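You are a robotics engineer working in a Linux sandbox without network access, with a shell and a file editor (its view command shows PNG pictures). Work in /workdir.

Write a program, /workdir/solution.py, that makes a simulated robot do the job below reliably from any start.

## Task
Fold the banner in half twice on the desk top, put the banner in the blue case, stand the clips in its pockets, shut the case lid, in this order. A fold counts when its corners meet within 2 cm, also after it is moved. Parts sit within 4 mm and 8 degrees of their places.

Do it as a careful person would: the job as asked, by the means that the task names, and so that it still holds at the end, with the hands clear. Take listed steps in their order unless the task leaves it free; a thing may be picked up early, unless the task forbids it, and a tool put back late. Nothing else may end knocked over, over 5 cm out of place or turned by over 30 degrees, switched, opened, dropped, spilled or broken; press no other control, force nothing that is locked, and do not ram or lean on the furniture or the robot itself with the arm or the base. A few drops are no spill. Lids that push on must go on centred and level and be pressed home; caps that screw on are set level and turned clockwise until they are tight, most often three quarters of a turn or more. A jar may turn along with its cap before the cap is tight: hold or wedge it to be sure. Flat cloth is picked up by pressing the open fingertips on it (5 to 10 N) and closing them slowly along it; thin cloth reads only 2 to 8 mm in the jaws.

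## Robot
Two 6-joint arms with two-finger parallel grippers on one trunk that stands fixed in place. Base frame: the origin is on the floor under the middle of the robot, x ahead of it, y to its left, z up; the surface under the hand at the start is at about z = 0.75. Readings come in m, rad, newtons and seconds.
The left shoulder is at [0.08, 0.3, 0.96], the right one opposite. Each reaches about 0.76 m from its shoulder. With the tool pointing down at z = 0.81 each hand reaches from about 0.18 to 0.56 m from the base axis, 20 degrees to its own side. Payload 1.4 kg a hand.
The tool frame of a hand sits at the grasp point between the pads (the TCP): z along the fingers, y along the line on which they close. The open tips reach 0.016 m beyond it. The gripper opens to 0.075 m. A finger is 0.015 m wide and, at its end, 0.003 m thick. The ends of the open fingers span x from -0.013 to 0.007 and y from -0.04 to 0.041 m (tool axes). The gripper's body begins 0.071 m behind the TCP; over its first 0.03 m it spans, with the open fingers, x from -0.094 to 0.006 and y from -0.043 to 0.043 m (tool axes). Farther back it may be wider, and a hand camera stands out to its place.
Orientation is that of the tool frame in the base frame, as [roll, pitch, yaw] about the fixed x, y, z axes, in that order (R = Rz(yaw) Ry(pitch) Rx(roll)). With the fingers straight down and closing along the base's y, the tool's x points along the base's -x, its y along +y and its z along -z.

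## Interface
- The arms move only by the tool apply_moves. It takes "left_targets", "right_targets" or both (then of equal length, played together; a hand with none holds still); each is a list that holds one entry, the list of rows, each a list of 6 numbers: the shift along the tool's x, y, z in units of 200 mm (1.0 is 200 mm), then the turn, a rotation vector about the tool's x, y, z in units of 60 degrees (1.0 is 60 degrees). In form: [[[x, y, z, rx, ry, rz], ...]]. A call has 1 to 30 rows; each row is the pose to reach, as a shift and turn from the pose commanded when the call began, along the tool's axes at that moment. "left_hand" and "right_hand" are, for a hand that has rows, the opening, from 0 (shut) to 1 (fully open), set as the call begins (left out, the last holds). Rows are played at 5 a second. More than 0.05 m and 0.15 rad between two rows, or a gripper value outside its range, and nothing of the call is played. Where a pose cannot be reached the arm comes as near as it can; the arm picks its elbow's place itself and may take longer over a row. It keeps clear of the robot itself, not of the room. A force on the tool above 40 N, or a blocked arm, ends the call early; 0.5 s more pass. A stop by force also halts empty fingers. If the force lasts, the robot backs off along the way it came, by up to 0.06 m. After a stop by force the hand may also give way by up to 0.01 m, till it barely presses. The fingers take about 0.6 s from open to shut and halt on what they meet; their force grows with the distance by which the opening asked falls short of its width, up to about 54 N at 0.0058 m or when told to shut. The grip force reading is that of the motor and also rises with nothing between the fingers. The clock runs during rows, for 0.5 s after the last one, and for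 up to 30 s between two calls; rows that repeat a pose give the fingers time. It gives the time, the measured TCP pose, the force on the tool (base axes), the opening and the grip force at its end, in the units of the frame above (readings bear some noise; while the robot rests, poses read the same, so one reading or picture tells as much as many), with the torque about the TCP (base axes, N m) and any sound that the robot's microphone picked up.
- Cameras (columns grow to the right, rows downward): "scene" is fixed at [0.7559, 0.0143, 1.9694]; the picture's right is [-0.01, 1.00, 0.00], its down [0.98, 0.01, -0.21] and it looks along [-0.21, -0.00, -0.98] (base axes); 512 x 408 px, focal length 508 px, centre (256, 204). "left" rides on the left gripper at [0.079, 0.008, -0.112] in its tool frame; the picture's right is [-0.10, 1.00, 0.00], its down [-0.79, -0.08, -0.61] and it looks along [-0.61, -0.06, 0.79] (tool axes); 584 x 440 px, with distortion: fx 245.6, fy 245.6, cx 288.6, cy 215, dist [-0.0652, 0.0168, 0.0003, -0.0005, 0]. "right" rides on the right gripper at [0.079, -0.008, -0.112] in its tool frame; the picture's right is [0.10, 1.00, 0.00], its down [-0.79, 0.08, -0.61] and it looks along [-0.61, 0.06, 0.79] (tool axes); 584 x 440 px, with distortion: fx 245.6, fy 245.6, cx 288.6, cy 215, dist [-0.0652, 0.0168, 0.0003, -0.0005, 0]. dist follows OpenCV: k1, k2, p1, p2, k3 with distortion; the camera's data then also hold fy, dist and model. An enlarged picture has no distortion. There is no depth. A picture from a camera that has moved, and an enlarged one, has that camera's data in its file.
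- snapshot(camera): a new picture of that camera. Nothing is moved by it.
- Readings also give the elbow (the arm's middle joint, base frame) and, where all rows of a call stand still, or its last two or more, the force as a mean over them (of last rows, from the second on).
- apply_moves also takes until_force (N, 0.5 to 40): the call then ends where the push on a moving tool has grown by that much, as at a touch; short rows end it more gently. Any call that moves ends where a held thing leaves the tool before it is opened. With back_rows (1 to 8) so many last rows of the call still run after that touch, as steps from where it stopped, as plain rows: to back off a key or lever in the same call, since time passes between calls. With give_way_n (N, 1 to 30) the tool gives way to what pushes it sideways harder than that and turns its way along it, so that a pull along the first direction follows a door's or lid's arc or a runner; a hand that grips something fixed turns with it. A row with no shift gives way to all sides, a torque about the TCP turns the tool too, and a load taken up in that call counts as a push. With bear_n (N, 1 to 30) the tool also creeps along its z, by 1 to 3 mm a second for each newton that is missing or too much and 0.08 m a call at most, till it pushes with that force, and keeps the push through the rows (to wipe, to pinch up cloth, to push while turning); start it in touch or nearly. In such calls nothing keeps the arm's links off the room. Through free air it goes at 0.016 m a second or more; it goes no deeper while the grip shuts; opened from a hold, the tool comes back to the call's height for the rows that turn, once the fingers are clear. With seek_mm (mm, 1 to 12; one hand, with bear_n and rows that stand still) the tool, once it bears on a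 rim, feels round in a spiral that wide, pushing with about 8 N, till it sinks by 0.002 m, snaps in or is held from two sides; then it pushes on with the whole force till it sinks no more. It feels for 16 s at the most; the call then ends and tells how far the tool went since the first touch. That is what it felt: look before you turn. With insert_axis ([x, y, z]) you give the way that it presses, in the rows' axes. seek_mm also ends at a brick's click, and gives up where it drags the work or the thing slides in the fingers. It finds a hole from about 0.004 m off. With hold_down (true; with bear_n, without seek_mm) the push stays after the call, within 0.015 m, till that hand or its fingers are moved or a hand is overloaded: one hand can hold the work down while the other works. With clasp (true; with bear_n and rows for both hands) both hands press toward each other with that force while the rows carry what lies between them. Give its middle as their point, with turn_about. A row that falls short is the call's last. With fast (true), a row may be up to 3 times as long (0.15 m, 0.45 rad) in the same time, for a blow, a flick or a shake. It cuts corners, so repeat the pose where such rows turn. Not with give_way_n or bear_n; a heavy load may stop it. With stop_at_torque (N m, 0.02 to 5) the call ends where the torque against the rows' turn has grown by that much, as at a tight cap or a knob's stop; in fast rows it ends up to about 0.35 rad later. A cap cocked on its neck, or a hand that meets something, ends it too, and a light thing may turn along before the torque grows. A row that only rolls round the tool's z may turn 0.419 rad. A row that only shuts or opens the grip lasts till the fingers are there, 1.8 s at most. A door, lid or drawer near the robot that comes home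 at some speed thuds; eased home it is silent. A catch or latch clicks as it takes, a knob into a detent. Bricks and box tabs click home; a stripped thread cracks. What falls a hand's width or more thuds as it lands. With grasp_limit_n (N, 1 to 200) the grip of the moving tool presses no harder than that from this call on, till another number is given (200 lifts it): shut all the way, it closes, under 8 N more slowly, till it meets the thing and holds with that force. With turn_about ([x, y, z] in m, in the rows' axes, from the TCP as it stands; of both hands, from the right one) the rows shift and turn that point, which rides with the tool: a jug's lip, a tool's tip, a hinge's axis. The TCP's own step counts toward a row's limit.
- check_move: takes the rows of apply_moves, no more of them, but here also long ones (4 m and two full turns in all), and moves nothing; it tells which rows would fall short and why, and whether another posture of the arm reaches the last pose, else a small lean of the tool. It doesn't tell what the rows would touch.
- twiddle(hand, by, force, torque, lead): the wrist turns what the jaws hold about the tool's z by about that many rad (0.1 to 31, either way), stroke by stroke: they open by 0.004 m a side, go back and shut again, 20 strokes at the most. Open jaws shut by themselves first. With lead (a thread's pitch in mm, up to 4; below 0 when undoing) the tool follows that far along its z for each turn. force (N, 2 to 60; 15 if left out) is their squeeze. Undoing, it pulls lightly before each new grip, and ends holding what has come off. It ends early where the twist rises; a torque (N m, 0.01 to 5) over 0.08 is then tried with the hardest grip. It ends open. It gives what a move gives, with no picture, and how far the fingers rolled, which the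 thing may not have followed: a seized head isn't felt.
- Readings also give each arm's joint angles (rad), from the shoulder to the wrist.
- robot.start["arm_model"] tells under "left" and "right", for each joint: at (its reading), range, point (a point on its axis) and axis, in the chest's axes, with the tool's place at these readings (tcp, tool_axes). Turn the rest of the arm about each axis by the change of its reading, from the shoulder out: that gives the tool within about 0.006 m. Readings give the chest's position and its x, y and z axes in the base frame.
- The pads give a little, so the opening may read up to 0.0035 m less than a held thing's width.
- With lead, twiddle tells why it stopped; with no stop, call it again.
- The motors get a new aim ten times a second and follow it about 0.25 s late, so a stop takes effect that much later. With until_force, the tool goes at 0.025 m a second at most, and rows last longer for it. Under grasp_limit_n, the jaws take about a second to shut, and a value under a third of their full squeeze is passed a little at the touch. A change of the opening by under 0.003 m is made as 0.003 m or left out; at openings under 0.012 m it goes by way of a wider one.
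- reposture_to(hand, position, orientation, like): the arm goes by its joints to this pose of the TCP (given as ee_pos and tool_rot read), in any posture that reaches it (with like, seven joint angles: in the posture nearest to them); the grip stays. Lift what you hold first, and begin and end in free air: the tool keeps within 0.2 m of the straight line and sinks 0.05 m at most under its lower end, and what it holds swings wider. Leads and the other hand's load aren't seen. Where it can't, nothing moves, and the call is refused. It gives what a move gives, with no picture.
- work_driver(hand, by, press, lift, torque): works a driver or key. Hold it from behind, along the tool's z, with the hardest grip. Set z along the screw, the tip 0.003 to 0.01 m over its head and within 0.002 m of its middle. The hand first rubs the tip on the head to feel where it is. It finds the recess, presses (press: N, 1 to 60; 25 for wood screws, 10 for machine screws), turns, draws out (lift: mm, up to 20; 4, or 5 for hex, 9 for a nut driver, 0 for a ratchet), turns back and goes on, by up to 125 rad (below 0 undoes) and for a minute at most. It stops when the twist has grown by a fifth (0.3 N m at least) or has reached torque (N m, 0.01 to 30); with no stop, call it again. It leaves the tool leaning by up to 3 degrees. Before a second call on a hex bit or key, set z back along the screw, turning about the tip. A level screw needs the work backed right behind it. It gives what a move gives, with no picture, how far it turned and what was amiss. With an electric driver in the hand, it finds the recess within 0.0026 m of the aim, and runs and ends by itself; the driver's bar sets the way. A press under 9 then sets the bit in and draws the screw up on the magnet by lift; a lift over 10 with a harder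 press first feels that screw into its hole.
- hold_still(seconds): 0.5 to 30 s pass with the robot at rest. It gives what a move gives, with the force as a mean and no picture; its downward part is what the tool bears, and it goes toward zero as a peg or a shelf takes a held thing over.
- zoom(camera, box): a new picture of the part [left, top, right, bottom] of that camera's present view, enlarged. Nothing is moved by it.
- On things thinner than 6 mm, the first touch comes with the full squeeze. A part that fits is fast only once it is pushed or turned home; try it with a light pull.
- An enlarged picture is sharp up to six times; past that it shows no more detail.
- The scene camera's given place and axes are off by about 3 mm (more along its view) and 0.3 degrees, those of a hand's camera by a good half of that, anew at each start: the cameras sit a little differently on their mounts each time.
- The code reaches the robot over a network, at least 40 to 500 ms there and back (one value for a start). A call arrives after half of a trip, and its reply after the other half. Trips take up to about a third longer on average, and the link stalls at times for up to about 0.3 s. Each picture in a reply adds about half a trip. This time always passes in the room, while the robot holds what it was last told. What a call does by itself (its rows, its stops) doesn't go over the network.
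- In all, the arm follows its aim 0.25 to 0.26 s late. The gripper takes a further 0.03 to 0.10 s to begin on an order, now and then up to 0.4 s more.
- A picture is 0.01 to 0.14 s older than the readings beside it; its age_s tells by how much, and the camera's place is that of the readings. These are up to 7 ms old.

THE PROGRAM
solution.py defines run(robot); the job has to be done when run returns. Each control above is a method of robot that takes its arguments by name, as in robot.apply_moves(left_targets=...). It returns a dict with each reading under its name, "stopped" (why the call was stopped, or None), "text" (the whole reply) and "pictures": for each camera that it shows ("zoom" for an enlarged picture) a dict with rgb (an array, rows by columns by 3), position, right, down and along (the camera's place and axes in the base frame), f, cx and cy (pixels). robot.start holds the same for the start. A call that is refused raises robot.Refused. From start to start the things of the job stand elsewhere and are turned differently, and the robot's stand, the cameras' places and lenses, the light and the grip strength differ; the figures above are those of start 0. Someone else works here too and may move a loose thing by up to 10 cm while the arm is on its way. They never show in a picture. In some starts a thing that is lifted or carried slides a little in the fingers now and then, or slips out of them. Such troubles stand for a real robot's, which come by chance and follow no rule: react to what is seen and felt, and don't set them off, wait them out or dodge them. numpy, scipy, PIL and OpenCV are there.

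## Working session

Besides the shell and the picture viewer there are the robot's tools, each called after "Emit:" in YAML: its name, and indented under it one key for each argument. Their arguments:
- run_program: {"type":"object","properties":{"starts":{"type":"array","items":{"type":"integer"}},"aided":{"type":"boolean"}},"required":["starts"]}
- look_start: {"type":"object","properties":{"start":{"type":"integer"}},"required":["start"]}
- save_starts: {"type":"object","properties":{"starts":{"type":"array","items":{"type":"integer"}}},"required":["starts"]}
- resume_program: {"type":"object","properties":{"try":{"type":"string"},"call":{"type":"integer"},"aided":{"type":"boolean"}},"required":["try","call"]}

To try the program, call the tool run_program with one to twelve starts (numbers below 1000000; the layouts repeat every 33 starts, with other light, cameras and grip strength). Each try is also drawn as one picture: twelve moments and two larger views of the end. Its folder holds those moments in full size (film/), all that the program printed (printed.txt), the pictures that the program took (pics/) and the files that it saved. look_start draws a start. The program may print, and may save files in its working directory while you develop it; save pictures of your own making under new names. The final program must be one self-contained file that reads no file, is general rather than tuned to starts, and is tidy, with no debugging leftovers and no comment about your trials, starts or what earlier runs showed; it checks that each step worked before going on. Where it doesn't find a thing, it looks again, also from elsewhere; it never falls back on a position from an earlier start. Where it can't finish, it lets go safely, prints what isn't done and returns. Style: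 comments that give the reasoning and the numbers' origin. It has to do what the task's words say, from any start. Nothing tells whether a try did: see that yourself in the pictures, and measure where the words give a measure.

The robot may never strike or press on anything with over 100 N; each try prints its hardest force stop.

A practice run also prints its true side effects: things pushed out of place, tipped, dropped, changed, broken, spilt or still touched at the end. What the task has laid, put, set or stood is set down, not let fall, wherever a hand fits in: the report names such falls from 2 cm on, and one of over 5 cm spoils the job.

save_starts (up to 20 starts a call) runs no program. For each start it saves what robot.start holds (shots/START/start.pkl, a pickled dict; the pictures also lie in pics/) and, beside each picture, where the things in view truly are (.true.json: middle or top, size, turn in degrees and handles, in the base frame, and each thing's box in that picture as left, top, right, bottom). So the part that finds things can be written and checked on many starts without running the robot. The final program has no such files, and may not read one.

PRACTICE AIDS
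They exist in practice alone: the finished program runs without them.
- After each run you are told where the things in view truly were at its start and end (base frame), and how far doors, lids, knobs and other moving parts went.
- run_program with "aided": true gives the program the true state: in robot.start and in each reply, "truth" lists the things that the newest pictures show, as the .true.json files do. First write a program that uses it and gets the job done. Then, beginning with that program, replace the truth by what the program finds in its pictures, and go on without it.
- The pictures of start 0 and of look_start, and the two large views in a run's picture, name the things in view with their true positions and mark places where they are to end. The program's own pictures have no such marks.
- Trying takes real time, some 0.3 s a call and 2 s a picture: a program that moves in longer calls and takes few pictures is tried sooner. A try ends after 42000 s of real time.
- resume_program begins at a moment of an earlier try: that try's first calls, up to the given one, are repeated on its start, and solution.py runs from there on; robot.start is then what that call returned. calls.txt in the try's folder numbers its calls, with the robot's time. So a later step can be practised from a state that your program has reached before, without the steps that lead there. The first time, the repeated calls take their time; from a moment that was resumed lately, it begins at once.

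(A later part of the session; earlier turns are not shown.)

```bash
cd /workdir && cat dev/e11.py dev/dbg.py
```

```text
def truth(s,tag,view=True):
    v=s.eyes.banner()
    if view: save_view(v,tag)
    return ban(s.eyes.robot.last,tag)
def fold1(a,e,s,tips):
    if not s.take(tips): return
    span=s.hang(0.35)
    if span is None: return
    s.lay(span,0.265,0.09); C=truth(s,'laid'); checkpoint('laid',a,e,(s.yaws,span))
    if C is None: return
    for h in HANDS: e.from_hand(h)
    near=sorted(sorted(C,key=lambda c:c[2]+c[0])[:2],key=lambda c:-c[1]); along=unit(near[0]-near[1])[:2]; back=-across(along)
    mid=(near[0]+near[1])[:2]/2
    def st(out,h):
        r={}
        for k in HANDS:
            xy=mid+out*back+SIDE[k]*along*(span-0.008)/2; R=upright(k,at(xy,h+TIP),s.yaws[k])[1]; r[k]=(at(xy,h)-TIP*R[:,2],R)
        return r
    s.carry([st(.15,.09),st(.10,.075),st(.065,.05)],0.1)
    for h in HANDS: e.from_hand(h)
    s.carry([st(.04,.025),st(.032,.008)],0.05)
    for h in HANDS: e.from_hand(h); p,R=a.pose(h); log('tips',h[0],mm(p+TIP*R[:,2]-[0,0,.75]))
    ban(e.robot.last,'down')
    a.grip(dict.fromkeys(HANDS,0.05))
    a.follow({h:[raised(a.aim[h],0.05)] for h in HANDS},0.1)
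    for h in HANDS: e.from_hand(h)
    s.park(); C=truth(s,'fold1'); checkpoint('fold1',a,e)
    log('FOLD1',mm(C[0]-C[1]),mm(C[3]-C[2]))
    return max(norm(C[0]-C[1]),norm(C[3]-C[2]))<0.06
def tips_pose(hand,xy,h,yaw,tilt):
    R=tool(yaw,tilt); return at(xy,h)-TIP*R[:,2],R
def fold2(a,e,s,rot):
    C=truth(s,'',False); L,Rr=sorted([(C[0]+C[1])[:2]/2,(C[2]+C[3])[:2]/2],key=lambda c:-c[1])
    along=unit(L-Rr); back=-across(along)
    place=L+0.055*back-0.013*along; goal=Rr+0.055*back+0.013*along
    best=None
    for hand in HANDS:
        for yaw in (bearing(along),bearing(-along)):
            sg=1 if yaw>0 else -1
            over=max(abs(wrap(yaw-outward(hand,p))) for p in (place,goal))-1.9
            if over>0.45: continue
            yaw-=sg*max(over,0)
            t1=[t for t in np.arange(rot,-0.62,-0.1) if all(joint_room(hand,*tips_pose(hand,place,h,yaw,-sg*t))>0.1 for h in(-.015,.05))]
            t2=[t for t in np.arange(rot,-0.62,-0.1) if all(joint_room(hand,*tips_pose(hand,goal,h,yaw,sg*t))>0.1 and s.case.clearance(hand,tips_pose(hand,goal,h,yaw,sg*t))>0.012 for h in(.005,.05))]
            if t1 and t2 and (best is None or t1[0]+t2[0]-max(over,0)>best[0]): best=(t1[0]+t2[0]-max(over,0),hand,yaw,-sg*t1[0],sg*t2[0])
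    log('fold2',best)
    if not best: return
    _,hand,yaw,t1,t2=best
    p=Pinch(s.case,hand,place,0); p.axes=tool(yaw,t1)
    s.spy=lambda tag,hands:[e.from_hand(h) for h in hands]
    if not s.pinch([p]): return
    ban(e.robot.last,'lifted')
    def st(u): return within_reach(hand,tips_pose(hand,place+(goal-place)*(1-np.cos(u))/2,0.014+0.12*np.sin(u)**0.8,yaw,t1+(t2-t1)*u/np.pi))
    a.go(hand,*[st(u) for u in np.radians([20,45,70,90,110,135,150])],speed=0.12); e.from_hand(hand)
    a.go(hand,*[st(u) for u in np.radians([165,179.9])],speed=0.05); e.from_hand(hand); ban(e.robot.last,'down')
    a.grip({hand:0.05}); a.go(hand,(a.aim[hand][0]-0.05*a.aim[hand][1][:,2],a.aim[hand][1]),speed=0.1); e.from_hand(hand)
    s.park(); C=truth(s,'fold2'); checkpoint('fold2',a,e); log('FOLD2',mm(C-C.mean(0)))
    return np.linalg.norm(C-C.mean(0),axis=1).max()<0.06
def stow(a,e,s,scoop):
    C=truth(s,'',False); v=e.banner(); c=np.array([C[:,0].min(),C[:,1].max()])
    P=v.line; box=cv2.boxPoints(cv2.minAreaRect(P.astype(np.float32))); d=[unit(box[1]-box[0]),unit(box[2]-box[1])]; along=max(d,key=lambda u:abs(u[1])); along=along*np.sign(along[1]); back=-across(along)
    if scoop: p=Pinch(s.case,'right',c+0.045*back+0.015*along,bearing(along),0.3,0.06)
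    else: p=Pinch(s.case,'right',c+0.045*back+0.014*along,bearing(back),0.3,0.06)
    log('stow',scoop,p.cost)
    if p.cost==np.inf or not s.pinch([p]): return
    ban(e.robot.last,'lifted')
    yaw=yaw_of(p.axes)-bearing(back)+s.case.yaw
    def st(x,y,h): return upright('right',s.case.point([x,y,h+TIP]),yaw)
    a.go('right',upright('right',at(p.place+[-0.03,0.03],0.15),yaw),upright('right',at(p.place+[-0.08,0.06],0.3),yaw),st(-0.03,0.07,0.3),speed=0.15,wait=4); e.from_hand('right'); ban(e.robot.last,'hung')
    a.go('right',st(0,0.1,0.21),st(0,0.06,0.165),st(0,-0.04,0.075),st(0,-0.08,0.018),speed=0.1); e.from_hand('right')
    a.grip({'right':0.05}); a.go('right',raised(a.aim['right'],0.08),speed=0.1); e.from_hand('right'); s.park()
    e.scene(e.case.point(box_corners([-0.15,-0.15,0],[0.15,0.15,0.05]))); C=ban(e.robot.last,'stowed'); log('STOWED',mm(C-C.mean(0)))
def main(robot):
    n=which(robot)
    a,e=begin(robot)
    c=ClipHands(a,e); c.clear_lane(e.banner().line[::5]); checkpoint('lane',a,e)
    s=Spreader(a,e); s.over_edge=n in (0,4,7,17,22)
    tips=s.spread(6)
    if tips:
        checkpoint('edge',a,e)
        fold1(a,e,s,tips) and fold2(a,e,s,0.5 if n%2 else 0.0) and stow(a,e,s,n%4<2)
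import time as _time, pickle as _pickle
_T0=_time.time()
_A=[None]
def log(*x):
    t=_A[0].state['time'] if _A[0] else 0
    with open('log.txt','a') as f: print(f"[{t}|{_time.time()-_T0:.0f}]",*x,file=f)
def thing(r,name): return [t for t in r.get('truth',[]) if t['name']==name]
def show(a,tag,hands=HANDS):
    _A[0]=a
    for h in hands:
        p,R=a.pose(h)
        log(tag,h[0],p.round(3),'err',np.round((p-a.aim[h][0])*1000).astype(int),np.round(np.degrees(turn_between(a.aim[h][1],R))).astype(int),'F',a.state[h+'_force'],'gap',a.gap(h),(a.state['stopped'] or '')[:90])
def mm(v): return str(np.round(np.asarray(v)*1000).astype(int).tolist()).replace(' ','')
def corners(r):
    t=thing(r,'banner')
    return np.array(t[0]['own_corners']) if t else None
def ban(r,tag=''):
    t=thing(r,'banner')
    if t:
        C=np.array(t[0]['own_corners'])
        log('  ban',tag,mm(C-[0,0,.75]),t[0].get('lies_open'),mm(t[0]['top_z']-.75),mm([norm(C[i]-C[(i+1)%4]) for i in range(4)])); return C
def hung(s,tag):
    s.eyes.robot.snapshot(camera='scene'); C=corners(s.eyes.robot.last)
    if C is not None: log('  ',tag,'corners-left',mm((C-s.arms.pose('left')[0])/10))
def proj0(c,p):
    d=np.array(p)-c['position']; z=d@c['along']
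    return np.array([c['cx']+c['f']*(d@c['right'])/z,c['cy']+c['f']*(d@c['down'])/z])
def zoom_at(robot,c,p,half):
    u=proj0(c,p); r=half*c['f']/((np.array(p)-c['position'])@c['along'])
    box=[max(0,int(u[0]-r)),max(0,int(u[1]-r)),min(512,int(u[0]+r)),min(408,int(u[1]+r))]
    return robot.zoom(camera='scene',box=box)
def lean(hand,p,yaw=None,tmin=0.0,room=0.2):
    o=outward(hand,p)
    for t in np.arange(tmin,1.5,0.05):
        R=tool(o if yaw is None else yaw,t,o)
        if joint_room(hand,np.array(p),R)>room: return np.array(p),R
    log('unreachable',hand,p); return np.array(p),tool(o if yaw is None else yaw,0.6,o)
class Spy:
    "keeps the truth of the last picture"
    def __init__(s,r): s.r=r; s.start=r.start; s.last=r.start; s.Refused=r.Refused; s.n=0
    def __getattr__(s,k):
        f=getattr(s.r,k)
        def g(*a,**kw):
            out=f(*a,**kw); s.n+=1
            s.t=out.get('time',getattr(s,'t',0))
            if out.get('pictures'): s.last=out
            if out.get('stopped'): log('STOP',k,out['stopped'][:160])
            return out
        return g
def run(robot):
    import traceback
    try: main(Spy(robot))
    except Exception: log(traceback.format_exc()[-900:])
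_N=[0]
def save_view(v,label=''):
    im=np.ascontiguousarray(v.camera.sample(v.camera.rgb,v.chart.points)[...,::-1])
    px=lambda p:tuple(int(round(x)) for x in ((p-v.chart.low)/v.chart.cell)[::-1])
    if v.found:
        for p in v.line[::3]: cv2.circle(im,px(p),0,(0,255,0),-1)
        for t in v.tips:
            col=(0,0,255) if t.stripe>0.6 else (0,255,255)
            for e in t.edges: cv2.line(im,px(t.place),px(t.place+e*(0.05 if e is t.long_edge and t.stripe>.6 else 0.02)),col,2)
            cv2.putText(im,f'{np.degrees(t.angle):.0f}',px(t.place-0.016*t.inward),0,0.6,col,2)
    cv2.putText(im,label+f' A={v.area:.3f}',(3,im.shape[0]-8),0,0.7,(255,255,255),2)
    _N[0]+=1; cv2.imwrite(f'view{_N[0]:02d}.jpg',im)
CK={}
def checkpoint(tag,a,e,extra=None):
    A={k:v for k,v in vars(a).items() if k!='robot'}; A['state']={k:v for k,v in a.state.items() if k not in('pictures','truth')}
    E={k:v for k,v in vars(e).items() if k not in('robot','arms','overview','case','first_case')}
    ov=dict(vars(e.overview)); ov['rgb']=e.overview.rgb.shape
    _pickle.dump(dict(n=a.robot.n,A=A,E=E,ov=ov,case=vars(e.case),first=vars(e.first_case),extra=extra,t=a.robot.t),open(f'ck_{tag}.pkl','wb'))
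    log('checkpoint',tag,a.robot.n)
def restore(robot):
    import base64
    cks=[_pickle.loads(base64.b64decode(v)) for v in CK.values()]
    c=min(cks,key=lambda c:abs(c['t']-robot.start['time'])); log('restored',c['n'],c['t'],robot.start['time'])
    def mk(cls,d): o=cls.__new__(cls); vars(o).update(d); return o
    a=mk(Arms,c['A']); a.robot=robot; e=mk(Eyes,c['E']); e.robot,e.arms=robot,a
    e.overview=mk(Camera,c['ov']); e.overview.rgb=np.zeros(c['ov']['rgb'],np.uint8); e.case=mk(Case,c['case']); e.first_case=mk(Case,c['first'])
    robot.n=c['n']; _A[0]=a; robot.extra=c['extra']
    return a,e
def begin(robot):
    if CK and robot.start.get('time',1)>0: return restore(robot)
    a=Arms(robot); _A[0]=a; e=Eyes(robot,a)
    a.follow({k:[(a.aim[k][0]+[0,0,0.04],a.aim[k][1]),PARKED[k]] for k in HANDS},speed=0.4)
    e.find_case(); calibrate(e); checkpoint('cal',a,e)
    return a,e
def start_no():
    import os,re
    return os.getcwd()
def which(robot):
    "layout number from the truth"
    b=thing(robot.start,'banner')[0]['own_corners'][0]
    return min(LAYOUTS,key=lambda k:norm(np.array(LAYOUTS[k])-b))
def tclips(robot): log('  true',[(t['centre'],t['yaw'],t['tilt']) for t in robot.last.get('truth',[]) if 'clip' in t['name'] or t['name']=='blue case'])
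LAYOUTS={0: [0.41, 0.13, 0.774], 1: [0.371, 0.095, 0.752], 2: [0.264, 0.204, 0.766], 3: [0.355, 0.111, 0.76], 4: [0.384, 0.037, 0.776], 5: [0.43, -0.028, 0.779], 6: [0.461, 0.215, 0.751], 7: [0.455, 0.172, 0.764], 8: [0.339, 0.218, 0.768], 9: [0.455, 0.103, 0.768], 10: [0.451, 0.269, 0.766], 11: [0.374, 0.198, 0.764], 12: [0.416, 0.285, 0.763], 13: [0.463, 0.358, 0.768], 14: [0.434, 0.213, 0.751], 15: [0.409, 0.361, 0.765], 16: [0.43, -0.039, 0.76], 17: [0.359, 0.042, 0.765], 18: [0.434, 0.183, 0.754], 19: [0.412, 0.157, 0.77], 20: [0.351, 0.272, 0.754], 21: [0.394, 0.184, 0.766], 22: [0.449, 0.252, 0.764], 23: [0.359, 0.181, 0.765], 24: [0.354, 0.311, 0.776], 25: [0.341, 0.253, 0.765], 26: [0.44, 0.336, 0.768], 27: [0.438, 0.376, 0.759], 28: [0.355, 0.179, 0.762], 29: [0.404, -0.034, 0.76], 30: [0.4, 0.203, 0.773], 31: [0.424, 0.162, 0.751], 32: [0.388, 0.235, 0.758]}
```

```bash
cd /workdir && cat src/20_pictures.py src/25_fitting.py src/27_models.py src/30_bannerview.py
```

```text
# ---------------------------------------------------------------------------------------------
# Pictures
# ---------------------------------------------------------------------------------------------


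class Camera:
    """A picture together with the place that it was taken from."""

    def __init__(self, picture):
        self.rgb = np.asarray(picture["rgb"])
        self.position = np.array(picture["position"], float)
        self.axes = np.array([picture["right"], picture["down"], picture["along"]], float).T
        self.focal = np.array([picture["f"], picture.get("fy", picture["f"])], float)
        # The given centre counts from the picture's corner, the pixel indices from a pixel's middle.
        self.centre = np.array([picture["cx"], picture["cy"]], float) - 0.5
        self.lens = np.array(picture.get("dist", np.zeros(5)), float)

    def moved(self, change, pivot):
        """This camera shifted by change[:3] and turned about the pivot by change[3:]."""
        camera, spin = copy(self), turn(change[3:])
        camera.position, camera.axes = pivot + spin @ (self.position - pivot) + change[:3], spin @ self.axes
        return camera

    def pixels(self, points):
        local = (np.asarray(points) - self.position) @ self.axes
        depth = np.maximum(local[..., 2], 1e-3)
        x, y = np.clip(local[..., 0] / depth, -3, 3), np.clip(local[..., 1] / depth, -3, 3)
        k1, k2, p1, p2, k3 = self.lens
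        r2 = x * x + y * y
        radial = 1 + r2 * (k1 + r2 * (k2 + r2 * k3))
        bent = np.stack([x * radial + 2 * p1 * x * y + p2 * (r2 + 2 * x * x),
                         y * radial + p1 * (r2 + 2 * y * y) + 2 * p2 * x * y], -1)
        return bent * self.focal + self.centre

    def rays(self, pixels):
        flat = ((np.asarray(pixels, float) - self.centre) / self.focal).reshape(-1, 1, 2)
        straight = cv2.undistortPoints(flat, np.eye(3), self.lens).reshape(-1, 2)
        return np.column_stack([straight, np.ones(len(straight))]) @ self.axes.T

    def on_plane(self, pixels, height):
        rays = self.rays(pixels)
        reach = (DESK_Z + height - self.position[2]) / np.minimum(rays[:, 2], -1e-3)
        return (self.position + rays * reach[:, None])[:, :2]

    def sample(self, image, points, outside=0):
        """The values of an image of this camera where the points (an array of rows and columns) show."""
        where = self.pixels(points).astype(np.float32)
        return cv2.remap(image, where[..., 0], where[..., 1], cv2.INTER_LINEAR, borderValue=(outside,) * 4)


def tints(rgb):
    """Logarithmic red-to-green and blue-to-green ratios, which shadows leave alone, and the brightness."""
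    logs = np.log(cv2.GaussianBlur(rgb.astype(np.float32), (0, 0), 0.6) + 6)
    return logs[..., 0] - logs[..., 1], logs[..., 2] - logs[..., 1], logs.mean(-1)


def purpleness(rgb):
    """About 0.55 on the banner's ground, 0.15 on its print and near 0 on desk, robot, case and clips."""
    red, blue, _ = tints(rgb)
    return np.where(blue > -0.05, 0.55 * blue + 0.83 * red, np.minimum(0.55 * blue + 0.83 * red, 0)).astype(np.float32)


def blueness(rgb):
    """1 on the case, about a half on the banner and 0 on the desk, grey things and clips."""
    red, blue, _ = tints(rgb)
    return np.clip((blue - red - 0.1) / 0.7, 0, 1)


def orangeness(rgb):
    """1 on the clips and 0 on the desk."""
    red, blue, _ = tints(rgb)
    return np.clip((red - blue - 0.55) / 0.6, 0, 1)


def disc(radius):
    return cv2.getStructuringElement(cv2.MORPH_ELLIPSE, (2 * radius + 1, 2 * radius + 1))


def fill_hull(mask, pixels):
    cv2.fillConvexPoly(mask, cv2.convexHull(np.clip(pixels, -4000, 4000).round().astype(np.int32)), 1)


def box_corners(low, high):
    return np.array(list(product(*zip(low, high))))


class Chart:
    """A level rectangle over the desk as a grid of cells: rows run along x, columns along y."""

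    def __init__(self, low, high, height=0.0, cell=0.001):
        self.low, self.cell = np.array(low, float), cell
        x, y = (np.arange(low[k], high[k], cell) for k in (0, 1))
        self.points = np.stack([*np.meshgrid(x, y, indexing="ij"), np.full((len(x), len(y)), DESK_Z + height)], -1)

    def read(self, image, places):
        """An image's values at places on the desk."""
        cells = (np.asarray(places) - self.low) / self.cell
        return ndimage.map_coordinates(image, np.moveaxis(cells, -1, 0), order=1)

    def outline(self, mask):
        """The longest outline in a mask, counterclockwise on the desk."""
        contours, _ = cv2.findContours(mask.astype(np.uint8), cv2.RETR_EXTERNAL, cv2.CHAIN_APPROX_NONE)
        line = self.low + max(contours, key=len)[:, 0, ::-1] * self.cell
        return line if cv2.contourArea(line.astype(np.float32), True) > 0 else line[::-1]
# ---------------------------------------------------------------------------------------------
# Fitting box models to pictures
# ---------------------------------------------------------------------------------------------


class Solid:
    """A thing made of boxes, each either in the thing's colour (paint 1) or not (paint 0)."""

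    def __init__(self, middles, axes, halves, paints, counts):
        self.middles, self.axes, self.halves, self.paints, self.counts = middles, axes, halves, paints, counts

    @classmethod
    def of(cls, boxes, spacing):
        """From (low corner, high corner, paint) triples; edges are sampled about every spacing metres."""
        low, high, paints = (np.array(column, float) for column in zip(*boxes))
        halves = (high - low) / 2
        counts = np.round(2 * halves / spacing).astype(int)
        return cls((low + high) / 2, np.tile(np.eye(3), (len(boxes), 1, 1)), halves, paints, counts)

    def placed(self, origin, axes):
        return Solid(origin + self.middles @ axes.T, axes @ self.axes, self.halves, self.paints, self.counts)

    def as_screen(self):
        """This solid as something that only hides others."""
        return Solid(self.middles, self.axes, self.halves, 0 * self.paints, 0 * self.counts)

    def __add__(self, other):
        return Solid(*(np.concatenate([mine, theirs]) for mine, theirs in zip(vars(self).values(), vars(other).values())))

    def edges(self):
        """Points along all edges, and the edges' directions."""
        box, along, spots = edge_pattern(self.counts.tobytes())
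        points = self.middles[box] + np.einsum("nij,nj->ni", self.axes[box], spots * self.halves[box])
        return points, self.axes[box, :, along]

    def trace(self, origin, rays):
        """The paint that each ray meets first, and after how many ray lengths."""
        starts = np.einsum("bi,bij->bj", origin - self.middles, self.axes)
        paint, depth = np.zeros(len(rays)), np.full(len(rays), np.inf)
        for start, axes, half, own in zip(starts, self.axes, self.halves, self.paints):
            slowness = 1 / (rays @ axes + 1e-12)
            middle, spread = -start * slowness, half * np.abs(slowness)
            enter, leave = (middle - spread).max(1), (middle + spread).min(1)
            hit = (enter < leave) & (enter > 0) & (enter < depth)
            paint[hit], depth[hit] = own, enter[hit]
        return paint, depth


@lru_cache(maxsize=None)
def edge_pattern(counts):
    """For each sample on the edges of boxes: its box, the axis of its edge and its place in half sizes."""
    rows = []
    for box, count in enumerate(np.frombuffer(counts, int).reshape(-1, 3)):
        for along, first, second in product(range(3), (-1, 1), (-1, 1)):
            for share in (np.arange(count[along]) + 0.5) / max(count[along], 1):
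                rows.append([box, along, *np.roll([2 * share - 1, first, second], along)])
    rows = np.array(rows)
    return rows[:, 0].astype(int), rows[:, 1].astype(int), rows[:, 2:]


def look_up(image, pixels):
    pixels = pixels.astype(np.float32)
    return cv2.remap(image, pixels[..., 0], pixels[..., 1], cv2.INTER_CUBIC, borderMode=cv2.BORDER_REPLICATE)


class EdgeMatch:
    """Where the colour edges of a solid show in a picture, searched across the places where they are expected."""

    def __init__(self, solid, camera, colour, reach, hidden=None):
        points, directions = solid.edges()
        pixels = camera.pixels(points)
        normals = camera.pixels(points + 1e-3 * directions) - pixels
        normals = normals[:, ::-1] * [-1, 1] / (np.linalg.norm(normals, axis=1, keepdims=True) + 1e-9)
        inside = ((pixels > 3) & (pixels < np.array(colour.shape[::-1]) - 4)).all(1)
        inside &= (points - camera.position) @ camera.axes[:, 2] > 0.03
        if hidden is not None:
            inside &= look_up(hidden.astype(np.float32), pixels[None])[0] < 0.5
        index = np.flatnonzero(inside)
        index = index[solid.trace(camera.position, points[index] - camera.position)[1] > 0.998]
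        self.index, self.expected = index[:0], 0
        if len(index) == 0:
            return
        sides = [solid.trace(camera.position, camera.rays(pixels[index] + step * normals[index]))[0] for step in (0.2, -0.2)]
        rise = sides[0] - sides[1]
        index, normals = index[rise != 0], (normals[index] * rise[:, None])[rise != 0]
        self.expected = len(index)
        if len(index) == 0:
            return
        # Of the steps toward the thing's colour, the nearest clear one is taken.
        steps = np.arange(-reach - 1.5, reach + 1.6, 0.5)
        profile = look_up(colour, pixels[index, None] + steps[None, :, None] * normals[:, None])
        gain, steps = profile[:, 6:] - profile[:, :-6], steps[3:-3]
        best = (gain * (1 - 0.5 * np.abs(steps) / reach)).argmax(1)
        spots = pixels[index] + steps[best, None] * normals
        # Blur mixes the two sides' colours linearly, so their shares give the edge to a fraction of a pixel.
        steps = np.arange(-2.5, 2.6, 0.5)
        mix = look_up(camera.rgb.astype(np.float32), spots[:, None] + steps[None, :, None] * normals[:, None])
        contrast = mix[:, -1] - mix[:, 0]
        share = np.einsum("nsc,nc->ns", mix - mix[:, :1], contrast) / ((contrast**2).sum(1, keepdims=True) + 1)
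        spots += (2.5 - 0.5 * (np.clip(share, 0, 1).sum(1) - 0.5))[:, None] * normals
        clear = gain[np.arange(len(best)), best] > 0.35
        if hidden is not None:
            clear &= look_up(hidden.astype(np.float32), spots[None])[0] < 0.5
        self.index, self.spots, self.normals = index[clear], spots[clear], normals[clear]

    def misfit(self, points, camera):
        if len(self.index) == 0:
            return np.zeros(0)
        return ((camera.pixels(points[self.index]) - self.spots) * self.normals).sum(1)


def fit_edges(build, guess, spread, colour, reaches, hidden=None):
    """Adjust numbers till the (solid, camera) pair that build makes of them fits the edges in the picture.

    spread tells how far off each guess may be. Returns the numbers, their covariance,
    and the share of the expected edges that were found in their place.
    """
    guess, spread = np.array(guess, float), np.array(spread, float)
    change = np.zeros(len(guess))

    def misfit(change):
        solid, camera = build(guess + change * spread)
        return match.misfit(solid.edges()[0], camera)

    for reach in reaches:
        match = EdgeMatch(*build(guess + change * spread), colour, reach, hidden)
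        best = least_squares(lambda c: np.append(misfit(c), 0.5 * c), change, loss="cauchy",
                             f_scale=max(0.5, reach / 5), max_nfev=10)
        change = best.x
    # Neighbouring edge points err alike, so each counts as if it were off by two pixels.
    covariance = np.linalg.inv(best.jac.T @ best.jac / 2**2 + np.eye(len(guess))) * np.outer(spread, spread)
    return guess + change * spread, covariance, (np.abs(misfit(change)) < 1.5).sum() / max(match.expected, 12)
# ---------------------------------------------------------------------------------------------
# The case and the clips
# ---------------------------------------------------------------------------------------------

# The case's own frame lies on the desk under its middle, with x toward the hinge.
# The sizes were measured by fitting these boxes to pictures from many sides.
CASE_HALF, CASE_INSIDE, CASE_RIM, CASE_FLOOR = 0.1277, 0.125, 0.041, 0.004
FRAME_TOP, DIVIDER_X = 0.012, (-0.0675, -0.0625)
POCKET_X, POCKET_YS, POCKET_HALF = -0.0962, (-0.09, -0.03, 0.03, 0.09), (0.0137, 0.0212)
HINGE = np.array([0.131, 0.0, 0.046])
LID_OPEN, LID_LENGTH = np.radians(105), 0.258
TAB_END, TAB_HALF = 0.28, 0.025
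CLIP_HALF, CLIP_HEIGHT, CLIP_WALL = (0.02, 0.0125), 0.03, 0.004


def case_body():
    """Floor, divider, walls, rounded corners and the grey frame. The pockets' edges show at the frame's top."""
    outer, inner, end, foot = CASE_HALF, CASE_INSIDE, 0.122, 0.003
    boxes = [([-inner, -inner, foot], [inner, inner, CASE_FLOOR], 1),
             ([DIVIDER_X[0], -inner, foot], [DIVIDER_X[1], inner, FRAME_TOP + 0.002], 1)]
    for near, far in ((-outer, -inner), (inner, outer)):
        boxes += [([near, -end, foot], [far, end, CASE_RIM], 1), ([-end, near, foot], [end, far, CASE_RIM], 1)]
    for x, y in product((-0.124, 0.124), repeat=2):
        boxes.append(([x - 0.0022, y - 0.0022, foot], [x + 0.0022, y + 0.0022, CASE_RIM], 1))
    front, back = POCKET_X - POCKET_HALF[0], POCKET_X + POCKET_HALF[0]
    for near, far in ((-inner, front), (back, DIVIDER_X[0])):
        boxes.append(([near, -inner, CASE_FLOOR], [far, inner, FRAME_TOP], 0))
    cuts = [-inner] + [y + side * POCKET_HALF[1] for y in POCKET_YS for side in (-1, 1)] + [inner]
    boxes += [([front, cuts[k], CASE_FLOOR], [back, cuts[k + 1], FRAME_TOP], k % 2) for k in range(len(cuts) - 1)]
    return Solid.of(boxes, 0.007)


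CASE_BODY = case_body()
# The lid as it lies when shut, seen from the hinge.
CASE_LID = Solid.of([([-LID_LENGTH, -0.1272, -0.002], [-0.001, 0.1272, 0.002], 1)], 0.007)


def yawed(yaw):
    return turn(UP * yaw)


class Case:
    """Where the case stands and how far its lid is open."""

    def __init__(self, x, y, yaw, lid=LID_OPEN):
        self.place, self.yaw, self.lid = np.array([x, y]), yaw, lid

    def point(self, local):
        return at(self.place, 0) + np.asarray(local) @ yawed(self.yaw).T

    def local(self, points):
        return (np.asarray(points) - at(self.place, 0)) @ yawed(self.yaw)

    def solid(self):
        return (CASE_BODY + CASE_LID.placed(HINGE, turn([0, self.lid, 0]))).placed(at(self.place, 0), yawed(self.yaw))

    def on_lid(self, radius, y=0.0, above=0.0):
        """The point of the lid this far from the hinge."""
        return self.point(HINGE + turn([0, self.lid, 0]) @ [-radius, y, above])

    def clearance(self, hand, pose, walls=True):
        """How far the arm stays from the lid, and from the case's body."""
        middles, radii = arm_spheres(hand, pose)
        local = self.local(middles)
        from_hinge = (local - HINGE) @ turn([0, self.lid, 0])
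        beyond = [np.abs(from_hinge + [TAB_END / 2, 0, 0]) - [TAB_END / 2, CASE_HALF, 0.004]]
        if walls:
            beyond.append(np.abs(local) - [CASE_HALF, CASE_HALF, CASE_RIM])
        return float((np.linalg.norm(np.maximum(beyond, 0), axis=-1) - radii).min())


# A clip is a channel that is open upward and at its ends; its frame lies under its middle, x along it.
CLIP = Solid.of([([-CLIP_HALF[0], near, 0], [CLIP_HALF[0], far, top], 1) for near, far, top in (
    (-CLIP_HALF[1], CLIP_WALL - CLIP_HALF[1], CLIP_HEIGHT), (CLIP_HALF[1] - CLIP_WALL, CLIP_HALF[1], CLIP_HEIGHT),
    (CLIP_WALL - CLIP_HALF[1], CLIP_HALF[1] - CLIP_WALL, CLIP_WALL))], 0.003)
# ---------------------------------------------------------------------------------------------
# Seeing the banner
# ---------------------------------------------------------------------------------------------

# Measured on the flat banner: its sides, and the middle of the pale stripe inside each short side.
LONG, SHORT, STRIPE = 0.40, 0.30, 0.03


class Tip:
    """A pointed place of the banner's outline, with the two edges that leave it."""

    def __init__(self, place, edges, index):
        self.place, self.edges, self.index = place, edges, index
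        self.inward = unit(edges[0] + edges[1])
        self.angle = float(np.arccos(np.clip(edges[0] @ edges[1], -1, 1)))
        self.stripe = 0.0  # how clearly the stripe lies as it does at a true corner, 0 to 1
        self.long_edge = None


class BannerView:
    """The banner's outline on the desk and the tips of that outline, from one picture."""

    def __init__(self, camera, low, high, height=0.002):
        self.camera = camera
        self.chart = chart = Chart(low, high, height)
        self.tint = camera.sample(np.where(camera.hidden, 0, purpleness(camera.rgb)), chart.points)
        self.hidden = cv2.dilate(camera.sample(camera.hidden.astype(np.uint8), chart.points, 1), disc(4))
        self.hidden[[0, 1, -2, -1]] = self.hidden[:, [0, 1, -2, -1]] = 1
        ground = cv2.morphologyEx((self.tint > 0.3).astype(np.uint8), cv2.MORPH_OPEN, disc(1))
        # The print is too pale to tell from the floor by itself, but it is never far from the ground colour.
        mask = ground | (cv2.morphologyEx(ground, cv2.MORPH_CLOSE, disc(11)) & (self.tint > 0.06))
        labels, count = ndimage.label(ndimage.binary_fill_holes(cv2.morphologyEx(mask, cv2.MORPH_CLOSE, disc(2))))
        sizes = np.bincount(labels.ravel(), minlength=2)[1:]
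        self.mask = labels == 1 + sizes.argmax()
        self.area = sizes.max() * chart.cell**2
        self.found = self.area > 4e-4
        self.tips = []
        if self.found:
            self.middle = chart.points[self.mask][:, :2].mean(0)
            self.line = self._even(chart.outline(self.mask))
            self._find_tips()

    @staticmethod
    def _even(line):
        """The outline smoothed and with one point for each millimetre."""
        line = ndimage.gaussian_filter1d(line, 1.5, axis=0, mode="wrap")
        line = np.vstack([line, line[:1]])
        run = np.append(0, np.cumsum(np.linalg.norm(np.diff(line, axis=0), axis=1)))
        steps = np.arange(0, run[-1], 0.001)
        return np.column_stack([np.interp(steps, run, line[:, k]) for k in (0, 1)])

    def _find_tips(self):
        line = self.line
        ahead, behind = np.roll(line, -18, 0) - line, np.roll(line, 18, 0) - line
        opening = (np.arctan2(behind[:, 1], behind[:, 0]) - np.arctan2(ahead[:, 1], ahead[:, 0])) % (2 * np.pi)
        sharpest = (opening == ndimage.minimum_filter1d(opening, 31, mode="wrap")) & (opening < np.radians(140))
        for index in np.flatnonzero(sharpest & (self.chart.read(self.hidden, line) == 0)):
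            sides = [line[(index + sign * np.arange(5, 26)) % len(line)] for sign in (1, -1)]
            edges = [unit(side[10:].mean(0) - side[:10].mean(0)) for side in sides]
            tip = Tip(line[index], edges, index)
            if np.radians(55) < tip.angle < np.radians(125):
                along = np.linalg.solve(np.array([edges[0], -edges[1]]).T, sides[1].mean(0) - sides[0].mean(0))
                meeting = sides[0].mean(0) + along[0] * edges[0]
                if norm(meeting - tip.place) < 0.007:
                    tip.place = meeting
                    self._find_stripe(tip)
            self.tips.append(tip)

    def printed(self, corners):
        """The share of the banner within a convex figure that is pale print."""
        figure = np.zeros(self.mask.shape, np.uint8)
        fill_hull(figure, ((np.array(corners) - self.chart.low) / self.chart.cell)[:, ::-1])
        inside = (figure & cv2.erode(self.mask.astype(np.uint8), disc(4))) > 0
        return ((self.tint < 0.35) & inside).sum() / max(inside.sum(), 1)

    def _find_stripe(self, tip):
        """A true corner, unlike a fold, has the stripe beside one edge, ending on the other."""
        sideways = np.linspace(0.006, 0.022, 5)[:, None]
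        depths = np.arange(0.005, 0.056, 0.001)
        for long_edge, short_edge in (tip.edges, tip.edges[::-1]):
            patch = tip.place + sideways[..., None] * short_edge + depths[None, :, None] * long_edge
            inside = self.chart.read(self.mask.astype(np.float32), patch) > 0.5
            pale = ((self.chart.read(self.tint, patch) < 0.4) & inside).mean(0)
            dark = ((self.chart.read(self.tint, patch) > 0.4) & inside).mean(0)
            for middle in np.arange(STRIPE - 0.009, STRIPE + 0.005, 0.001):
                off = depths - middle
                score = min(pale[abs(off) < 0.0015].mean(), dark[off < -0.008].mean(),
                            dark[(off > 0.008) & (off < 0.016)].mean())
                if score > tip.stripe:
                    tip.stripe, tip.long_edge = score, long_edge
```

```bash
cd /workdir && cat src/35_clipview.py src/40_eyes.py src/45_calibration.py
```

```text
# ---------------------------------------------------------------------------------------------
# Seeing the clips
# ---------------------------------------------------------------------------------------------


class Clip:
    """Where a clip stands on the desk; its yaw is that of its length, and counts up to half a turn."""

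    def __init__(self, x, y, yaw, foot=0.0):
        self.place, self.yaw, self.foot = np.array([x, y]), yaw, foot

    def solid(self):
        return CLIP.placed(at(self.place, self.foot), yawed(self.yaw))

    def corners(self):
        half = np.array([*CLIP_HALF, CLIP_HEIGHT])
        return at(self.place, self.foot) + box_corners(half * [-1, -1, 0], half) @ yawed(self.yaw).T


def orange_patches(camera):
    """The orange patches that are about as large as a clip on the desk would show there, as (place, mask)."""
    orange = ((orangeness(camera.rgb) > 0.5) & ~camera.hidden).astype(np.uint8)
    count, labels, stats, middles = cv2.connectedComponentsWithStats(cv2.morphologyEx(orange, cv2.MORPH_CLOSE, disc(1)))
    patches = []
    for label in range(1, count):
        place = camera.on_plane(middles[label][None], CLIP_HEIGHT / 2)[0]
        expected = cv2.contourArea(cv2.convexHull(camera.pixels(Clip(*place, 0).corners()).astype(np.float32)))
        if 0.3 * expected < stats[label, cv2.CC_STAT_AREA] < 2.5 * expected:
            patches.append((place, labels == label))
    return patches


def fit_clip(camera, place, mask, foot_doubt=0.001):
    """The clip that shows as this patch, and the share of its outline that was found."""
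    def overlap(yaw):
        drawn = np.zeros(mask.shape, np.uint8)
        fill_hull(drawn, camera.pixels(Clip(*place, yaw).corners()))
        return (mask & (drawn > 0)).sum() / (mask | (drawn > 0)).sum()

    yaw = max(np.arange(0, np.pi, np.pi / 12), key=overlap)
    size = np.sqrt(mask.sum())
    numbers, _, found = fit_edges(lambda v: (Clip(*v).solid(), camera), [*place, yaw, 0], [0.01, 0.01, 0.3, foot_doubt],
                                  orangeness(camera.rgb), (max(3, size / 6), max(3, size / 12), 3), camera.hidden)
    return Clip(*numbers), found
# ---------------------------------------------------------------------------------------------
# Looking
# ---------------------------------------------------------------------------------------------

# Drawn back and aside, the hands hide least of the desk from the scene camera.
PARKED = {hand: (np.array([0.16, 0.5 * SIDE[hand], 1.0]), tool(0.9 * SIDE[hand])) for hand in HANDS}


class Eyes:
    """Takes pictures with the cameras' true places, and keeps track of the case."""

    def __init__(self, robot, arms):
        self.robot, self.arms = robot, arms
        self.overview = Camera(robot.start["pictures"]["scene"])
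        self.scene_error = np.zeros(6)
        self.mount_error = {hand: np.zeros(6) for hand in HANDS}
        self.case = self.first_case = None

    def scene(self, points=None):
        """A picture of the scene camera, enlarged to just hold the given points."""
        if points is None:
            camera = Camera(self.robot.snapshot(camera="scene")["pictures"]["scene"])
        else:
            pixels, size = self.overview.pixels(points), np.array(self.overview.rgb.shape[1::-1])
            low = np.clip(np.floor(pixels.min(0)) - 3, 0, size - 20)
            high = np.clip(np.ceil(pixels.max(0)) + 4, low + 20, size)
            camera = Camera(self.robot.zoom(camera="scene", box=[int(v) for v in (*low, *high)])["pictures"]["zoom"])
        camera = camera.moved(self.scene_error, self.overview.position)
        camera.hidden = self._behind_arms(camera, HANDS)
        return camera

    def from_hand(self, hand):
        arms = self.arms
        camera = Camera(self.robot.snapshot(camera=hand)["pictures"][hand])
        (read_at, read_axes), (point, axes) = arms.reading(hand), arms.pose(hand)
        camera = camera.moved(np.append(point - read_at, turn_between(read_axes, axes)), read_at)
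        camera = camera.moved((self.mount_error[hand].reshape(2, 3) @ axes.T).ravel(), point)
        # The outline of fingers and gripper, traced in a picture and taken back into the tool's axes.
        mask = np.zeros(camera.rgb.shape[:2], np.uint8)
        finger = np.array([[0.007, 0, 0.017], [0.007, 0.004, 0.017], [-0.005, 0.016, -0.015], [-0.028, 0.06, -0.038],
                           [-0.045, 0.05, -0.055], [-0.045, 0, -0.04]]) + [0, arms.gap(hand) / 2, 0]
        body = np.array([[x, y, z] for x, z in ((-0.03, -0.038), (-0.06, -0.13)) for y in (-0.075, 0.075)])
        for part in (finger, finger * [1, -1, 1], body):
            fill_hull(mask, camera.pixels(point + part @ axes.T))
        camera.hidden = cv2.dilate(mask, disc(3)) > 0
        return camera

    def _behind_arms(self, camera, hands):
        """The pixels that the arms may hide, from generous boxes round their links."""
        mask = np.zeros(camera.rgb.shape[:2], np.uint8)
        cube = box_corners([-1] * 3, [1] * 3)
        for hand in hands:
            point, axes = self.arms.pose(hand)
            chain = [np.append(ARM_ROOT[hand], SHOULDER_Z), np.array(self.arms.state[hand + "_elbow"]),
                     point - axes @ (WRIST_TO_TCP + [0, 0, WRIST_LINK]), point - axes @ (WRIST_TO_TCP - [0, 0, 0.05])]
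            for start, end, girth in zip(chain, chain[1:], (0.04, 0.04, 0.05)):
                fill_hull(mask, camera.pixels(np.vstack([start + girth * cube, end + girth * cube])))
            half = self.arms.gap(hand) / 2
            fingers = np.vstack([box_corners([-0.013, -half - 0.004, 0], [0.007, half + 0.004, TIP]),
                                 box_corners([-0.085, -0.06, -0.11], [0.006, 0.06, -0.06])])
            for part in (fingers, box_corners([0, -0.03, -0.16], [0.105, 0.03, -0.09])):
                fill_hull(mask, camera.pixels(point + part @ axes.T))
        return mask > 0

    def find_case(self):
        """Look for the case all over the desk, and fit it in an enlarged picture. The hands should be parked."""
        camera = self.scene()
        colour = blueness(camera.rgb)
        chart = Chart([0.1, -0.9], [0.8, 0.5], FRAME_TOP, 0.005)
        seen = camera.sample(np.where(camera.hidden, 0, colour - 0.5).astype(np.float32), chart.points)
        # From above it is a blue square with a grey frame round four pockets, and bare desk before and beside it.
        offsets = np.stack(np.meshgrid(*[np.arange(-0.22, 0.221, 0.005)] * 2, indexing="ij"), -1)
        yaws, scores = np.radians(np.arange(-36, 37, 6)), []
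        for yaw in yaws:
            x, y = np.moveaxis(offsets @ yawed(yaw)[:2, :2], -1, 0)
            out = np.maximum(abs(x), abs(y)) - CASE_HALF
            pocket = (abs(x - POCKET_X) < POCKET_HALF[0]) & (np.abs(y[..., None] - POCKET_YS).min(-1) < POCKET_HALF[1])
            pattern = np.select([(out > 0.02) & (out < 0.05) & (x < 0), out > 0, pocket, x < DIVIDER_X[0]], [-1, 0, 2, -2], 1)
            scores.append(cv2.filter2D(seen, -1, pattern.astype(np.float32), borderType=cv2.BORDER_CONSTANT))
        score, yaw = np.max(scores, 0), yaws[np.argmax(scores, 0)]
        peaks = np.argwhere(score == ndimage.maximum_filter(score, 9))
        peaks = sorted(map(tuple, peaks), key=lambda peak: -score[peak])[:6]
        # Other blue things look much the same at this coarse scale; the edges tell them apart.
        fits = [self._fit_case(camera, [*chart.points[peak][:2], yaw[peak]], (8, 5, 3)) for peak in peaks]
        guess = max(fits, key=lambda fit: fit[2])[0]
        camera = self.scene(Case(*guess).point(box_corners([-0.16, -0.16, 0], [0.2, 0.16, 0.1])))
        numbers, _, found = self._fit_case(camera, guess, (12, 6, 3))
        log('case', numbers.round(4), round(found, 2), [round(f[2], 2) for f in fits])
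        if found > 0.5:
            self.case = Case(*numbers)
            self.first_case = self.first_case or self.case
        return found > 0.5

    @staticmethod
    def _fit_case(camera, guess, reaches):
        return fit_edges(lambda v: (Case(*v).solid(), camera), guess, [0.03, 0.03, 0.2], blueness(camera.rgb), reaches, camera.hidden)

    def register(self, camera, pivot, spread, reaches):
        """How a camera has to be shifted and turned to see the case where it stands."""
        solid = self.case.solid()
        return fit_edges(lambda change: (solid, camera.moved(change, pivot)), np.zeros(6), spread,
                         blueness(camera.rgb), reaches, camera.hidden)

    def desk(self, low, high):
        """An enlarged picture of a part of the desk, in which the lid with its purple label and orange tab is masked."""
        camera = self.scene(box_corners(at(low, 0), at(high, 0.03)))
        mask = camera.hidden.astype(np.uint8)
        for length, half in ((LID_LENGTH, CASE_HALF), (TAB_END + 0.015, TAB_HALF + 0.015)):
            corners = product((0, length), (-half, half), (-0.005, 0.005))
            fill_hull(mask, camera.pixels([self.case.on_lid(*corner) for corner in corners]))
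        camera.hidden = mask > 0
        return camera

    def banner(self):
        """The banner as it lies on the desk to the left of the case."""
        low, high = self.first_case.place + [-0.21, 0.1], self.first_case.place + [0.36, 0.76]
        return BannerView(self.desk(low, high), low, high)

    def clips(self):
        """The clips that stand on the desk to the left of the case."""
        camera = self.desk(self.first_case.place + [-0.22, 0.13], self.first_case.place + [0.45, 1.0])
        fits = [fit_clip(camera, *patch) for patch in orange_patches(camera)]
        log('clips', [(c.place.round(3), round(np.degrees(c.yaw)), round(f, 2)) for c, f in fits])
        return [clip for clip, found in fits if found > 0.3]
# ---------------------------------------------------------------------------------------------
# Calibration: the hands lie several degrees from where they read, almost wholly through zero errors
# of the joints. A few looks at the case from each hand tell these, and the cameras' own errors.
# ---------------------------------------------------------------------------------------------

# Places of the TCP in the case's frame and the spots looked at: near ones first, all well above banner and clips.
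VIEWPOINTS = {
    "right": [([-0.11, 0.0, 0.16], [-0.03, 0.0, 0.0]), ([-0.03, -0.12, 0.14], [-0.02, 0.0, 0.0]),
              ([-0.08, 0.27, 0.16], [-0.02, 0.0, 0.0])],
    "left": [([-0.12, 0.22, 0.17], [-0.02, 0.0, 0.0]), ([0.03, 0.3, 0.17], [0.0, 0.0, 0.0]),
             ([-0.12, 0.46, 0.2], [0.0, 0.0, 0.0])],
}


def looking_pose(hand, point, target):
    """A pose at the point whose camera has the target in the half of its picture that the fingers leave free."""
    way = target - point - UP * 0.11
    yaw = bearing(way)
    out = outward(hand, point)
    yaw = out + np.clip(wrap(yaw - out), -1.6, 1.6)
    tilt = max(0.0, np.arctan2(norm(way[:2]) + 0.08, -way[2]) - 0.35)
    return within_reach(hand, (point, tool(yaw, min(tilt, 0.8))))


class Calibration:
    """A linear least-squares estimate of the case's place, the scene camera's error and each arm's errors."""

    def __init__(self, eyes):
        self.eyes, self.case = eyes, eyes.case
        mount = [0.0017] * 3 + [0.003] * 3
        spread = np.concatenate([[0.03, 0.03, 0.05], [0.003] * 3 + [0.005] * 3, [0.035] * 6, mount, [0.035] * 6, mount])
        self.normal, self.pull = np.diag(spread**-2.0), np.zeros(len(spread))
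        self.slots = {"scene": slice(3, 9), "left": slice(9, 21), "right": slice(21, 33)}
        self.errors = np.zeros(len(spread))

    def add(self, name, effect, pivot, change, covariance):
        """Take in that a camera, as now corrected, still needed this change to fit the case."""
        rows = np.zeros((6, len(self.errors)))
        rows[:, self.slots[name]] = effect
        rows[:2, :2] = -np.eye(2)
        rows[:, 2] = -np.array([*across(pivot[:2] - self.case.place), 0, 0, 0, 1])
        weighted = rows.T @ np.linalg.inv(covariance)
        self.normal += weighted @ rows
        self.pull += weighted @ (change + rows @ self.errors)
        self.errors = np.linalg.solve(self.normal, self.pull)
        eyes = self.eyes
        eyes.case = Case(*self.case.place + self.errors[:2], self.case.yaw + self.errors[2])
        eyes.scene_error = self.errors[self.slots["scene"]]
        for hand in HANDS:
            zero_error, eyes.mount_error[hand] = self.errors[self.slots[hand]].reshape(2, 6)
            eyes.arms.set_zero_error(hand, zero_error)

    def add_scene(self):
        eyes = self.eyes
        camera = eyes.scene(eyes.case.point(box_corners([-0.15, -0.15, 0], [0.2, 0.15, 0.1])))
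        change, covariance, found = eyes.register(camera, camera.position, [0.02] * 6, (6, 3))
        log('cal scene', (change[:3]*1000).round(1), np.degrees(change[3:]).round(2), round(found, 2))
        if found > 0.4:
            self.add("scene", np.eye(6), camera.position, change, covariance)

    def add_view(self, hand, first):
        """Returns whether the case was made out."""
        eyes, arms = self.eyes, self.eyes.arms
        camera, (point, axes) = eyes.from_hand(hand), arms.pose(hand)
        # Before the first view is in, the picture may be thirty pixels off: several guesses are followed up.
        guesses = [np.zeros(6)]
        if first:
            guesses += [np.append(np.zeros(3), 0.06 * sign * axis) for axis in camera.axes.T for sign in (1, -1)]
        for guess in guesses:
            change, covariance, found = eyes.register(camera.moved(guess, point), point, [0.015] * 3 + [0.08] * 3,
                                                      (24, 14, 8, 4, 3) if first else (10, 6, 4, 3))
            log('cal', hand, (change[:3]*1000).round(1), np.degrees(change[3:]+guess[3:]).round(2), round(found, 2))
            if found > 0.6:
                effect = jacobian(hand, arms.joints(hand))
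                # Backlash, largest in the first joint, makes each posture a little different.
                play = effect @ np.diag(np.array([0.006, 0.003, 0.003, 0.003, 0.003, 0.003])**2) @ effect.T
                self.add(hand, np.hstack([effect, np.kron(np.eye(2), axes)]), point, change + guess, covariance + play)
                return True
        return False


def calibrate(eyes):
    arms = eyes.arms
    calibration = Calibration(eyes)
    calibration.add_scene()
    for hand in ("right", "left"):
        seen = 0
        for place, target in VIEWPOINTS[hand]:
            arms.go(hand, looking_pose(hand, eyes.case.point(place), eyes.case.point(target)), gap=0.0, speed=0.4, wait=1)
            seen += calibration.add_view(hand, seen == 0)
        arms.go(hand, PARKED[hand], speed=0.4)
```

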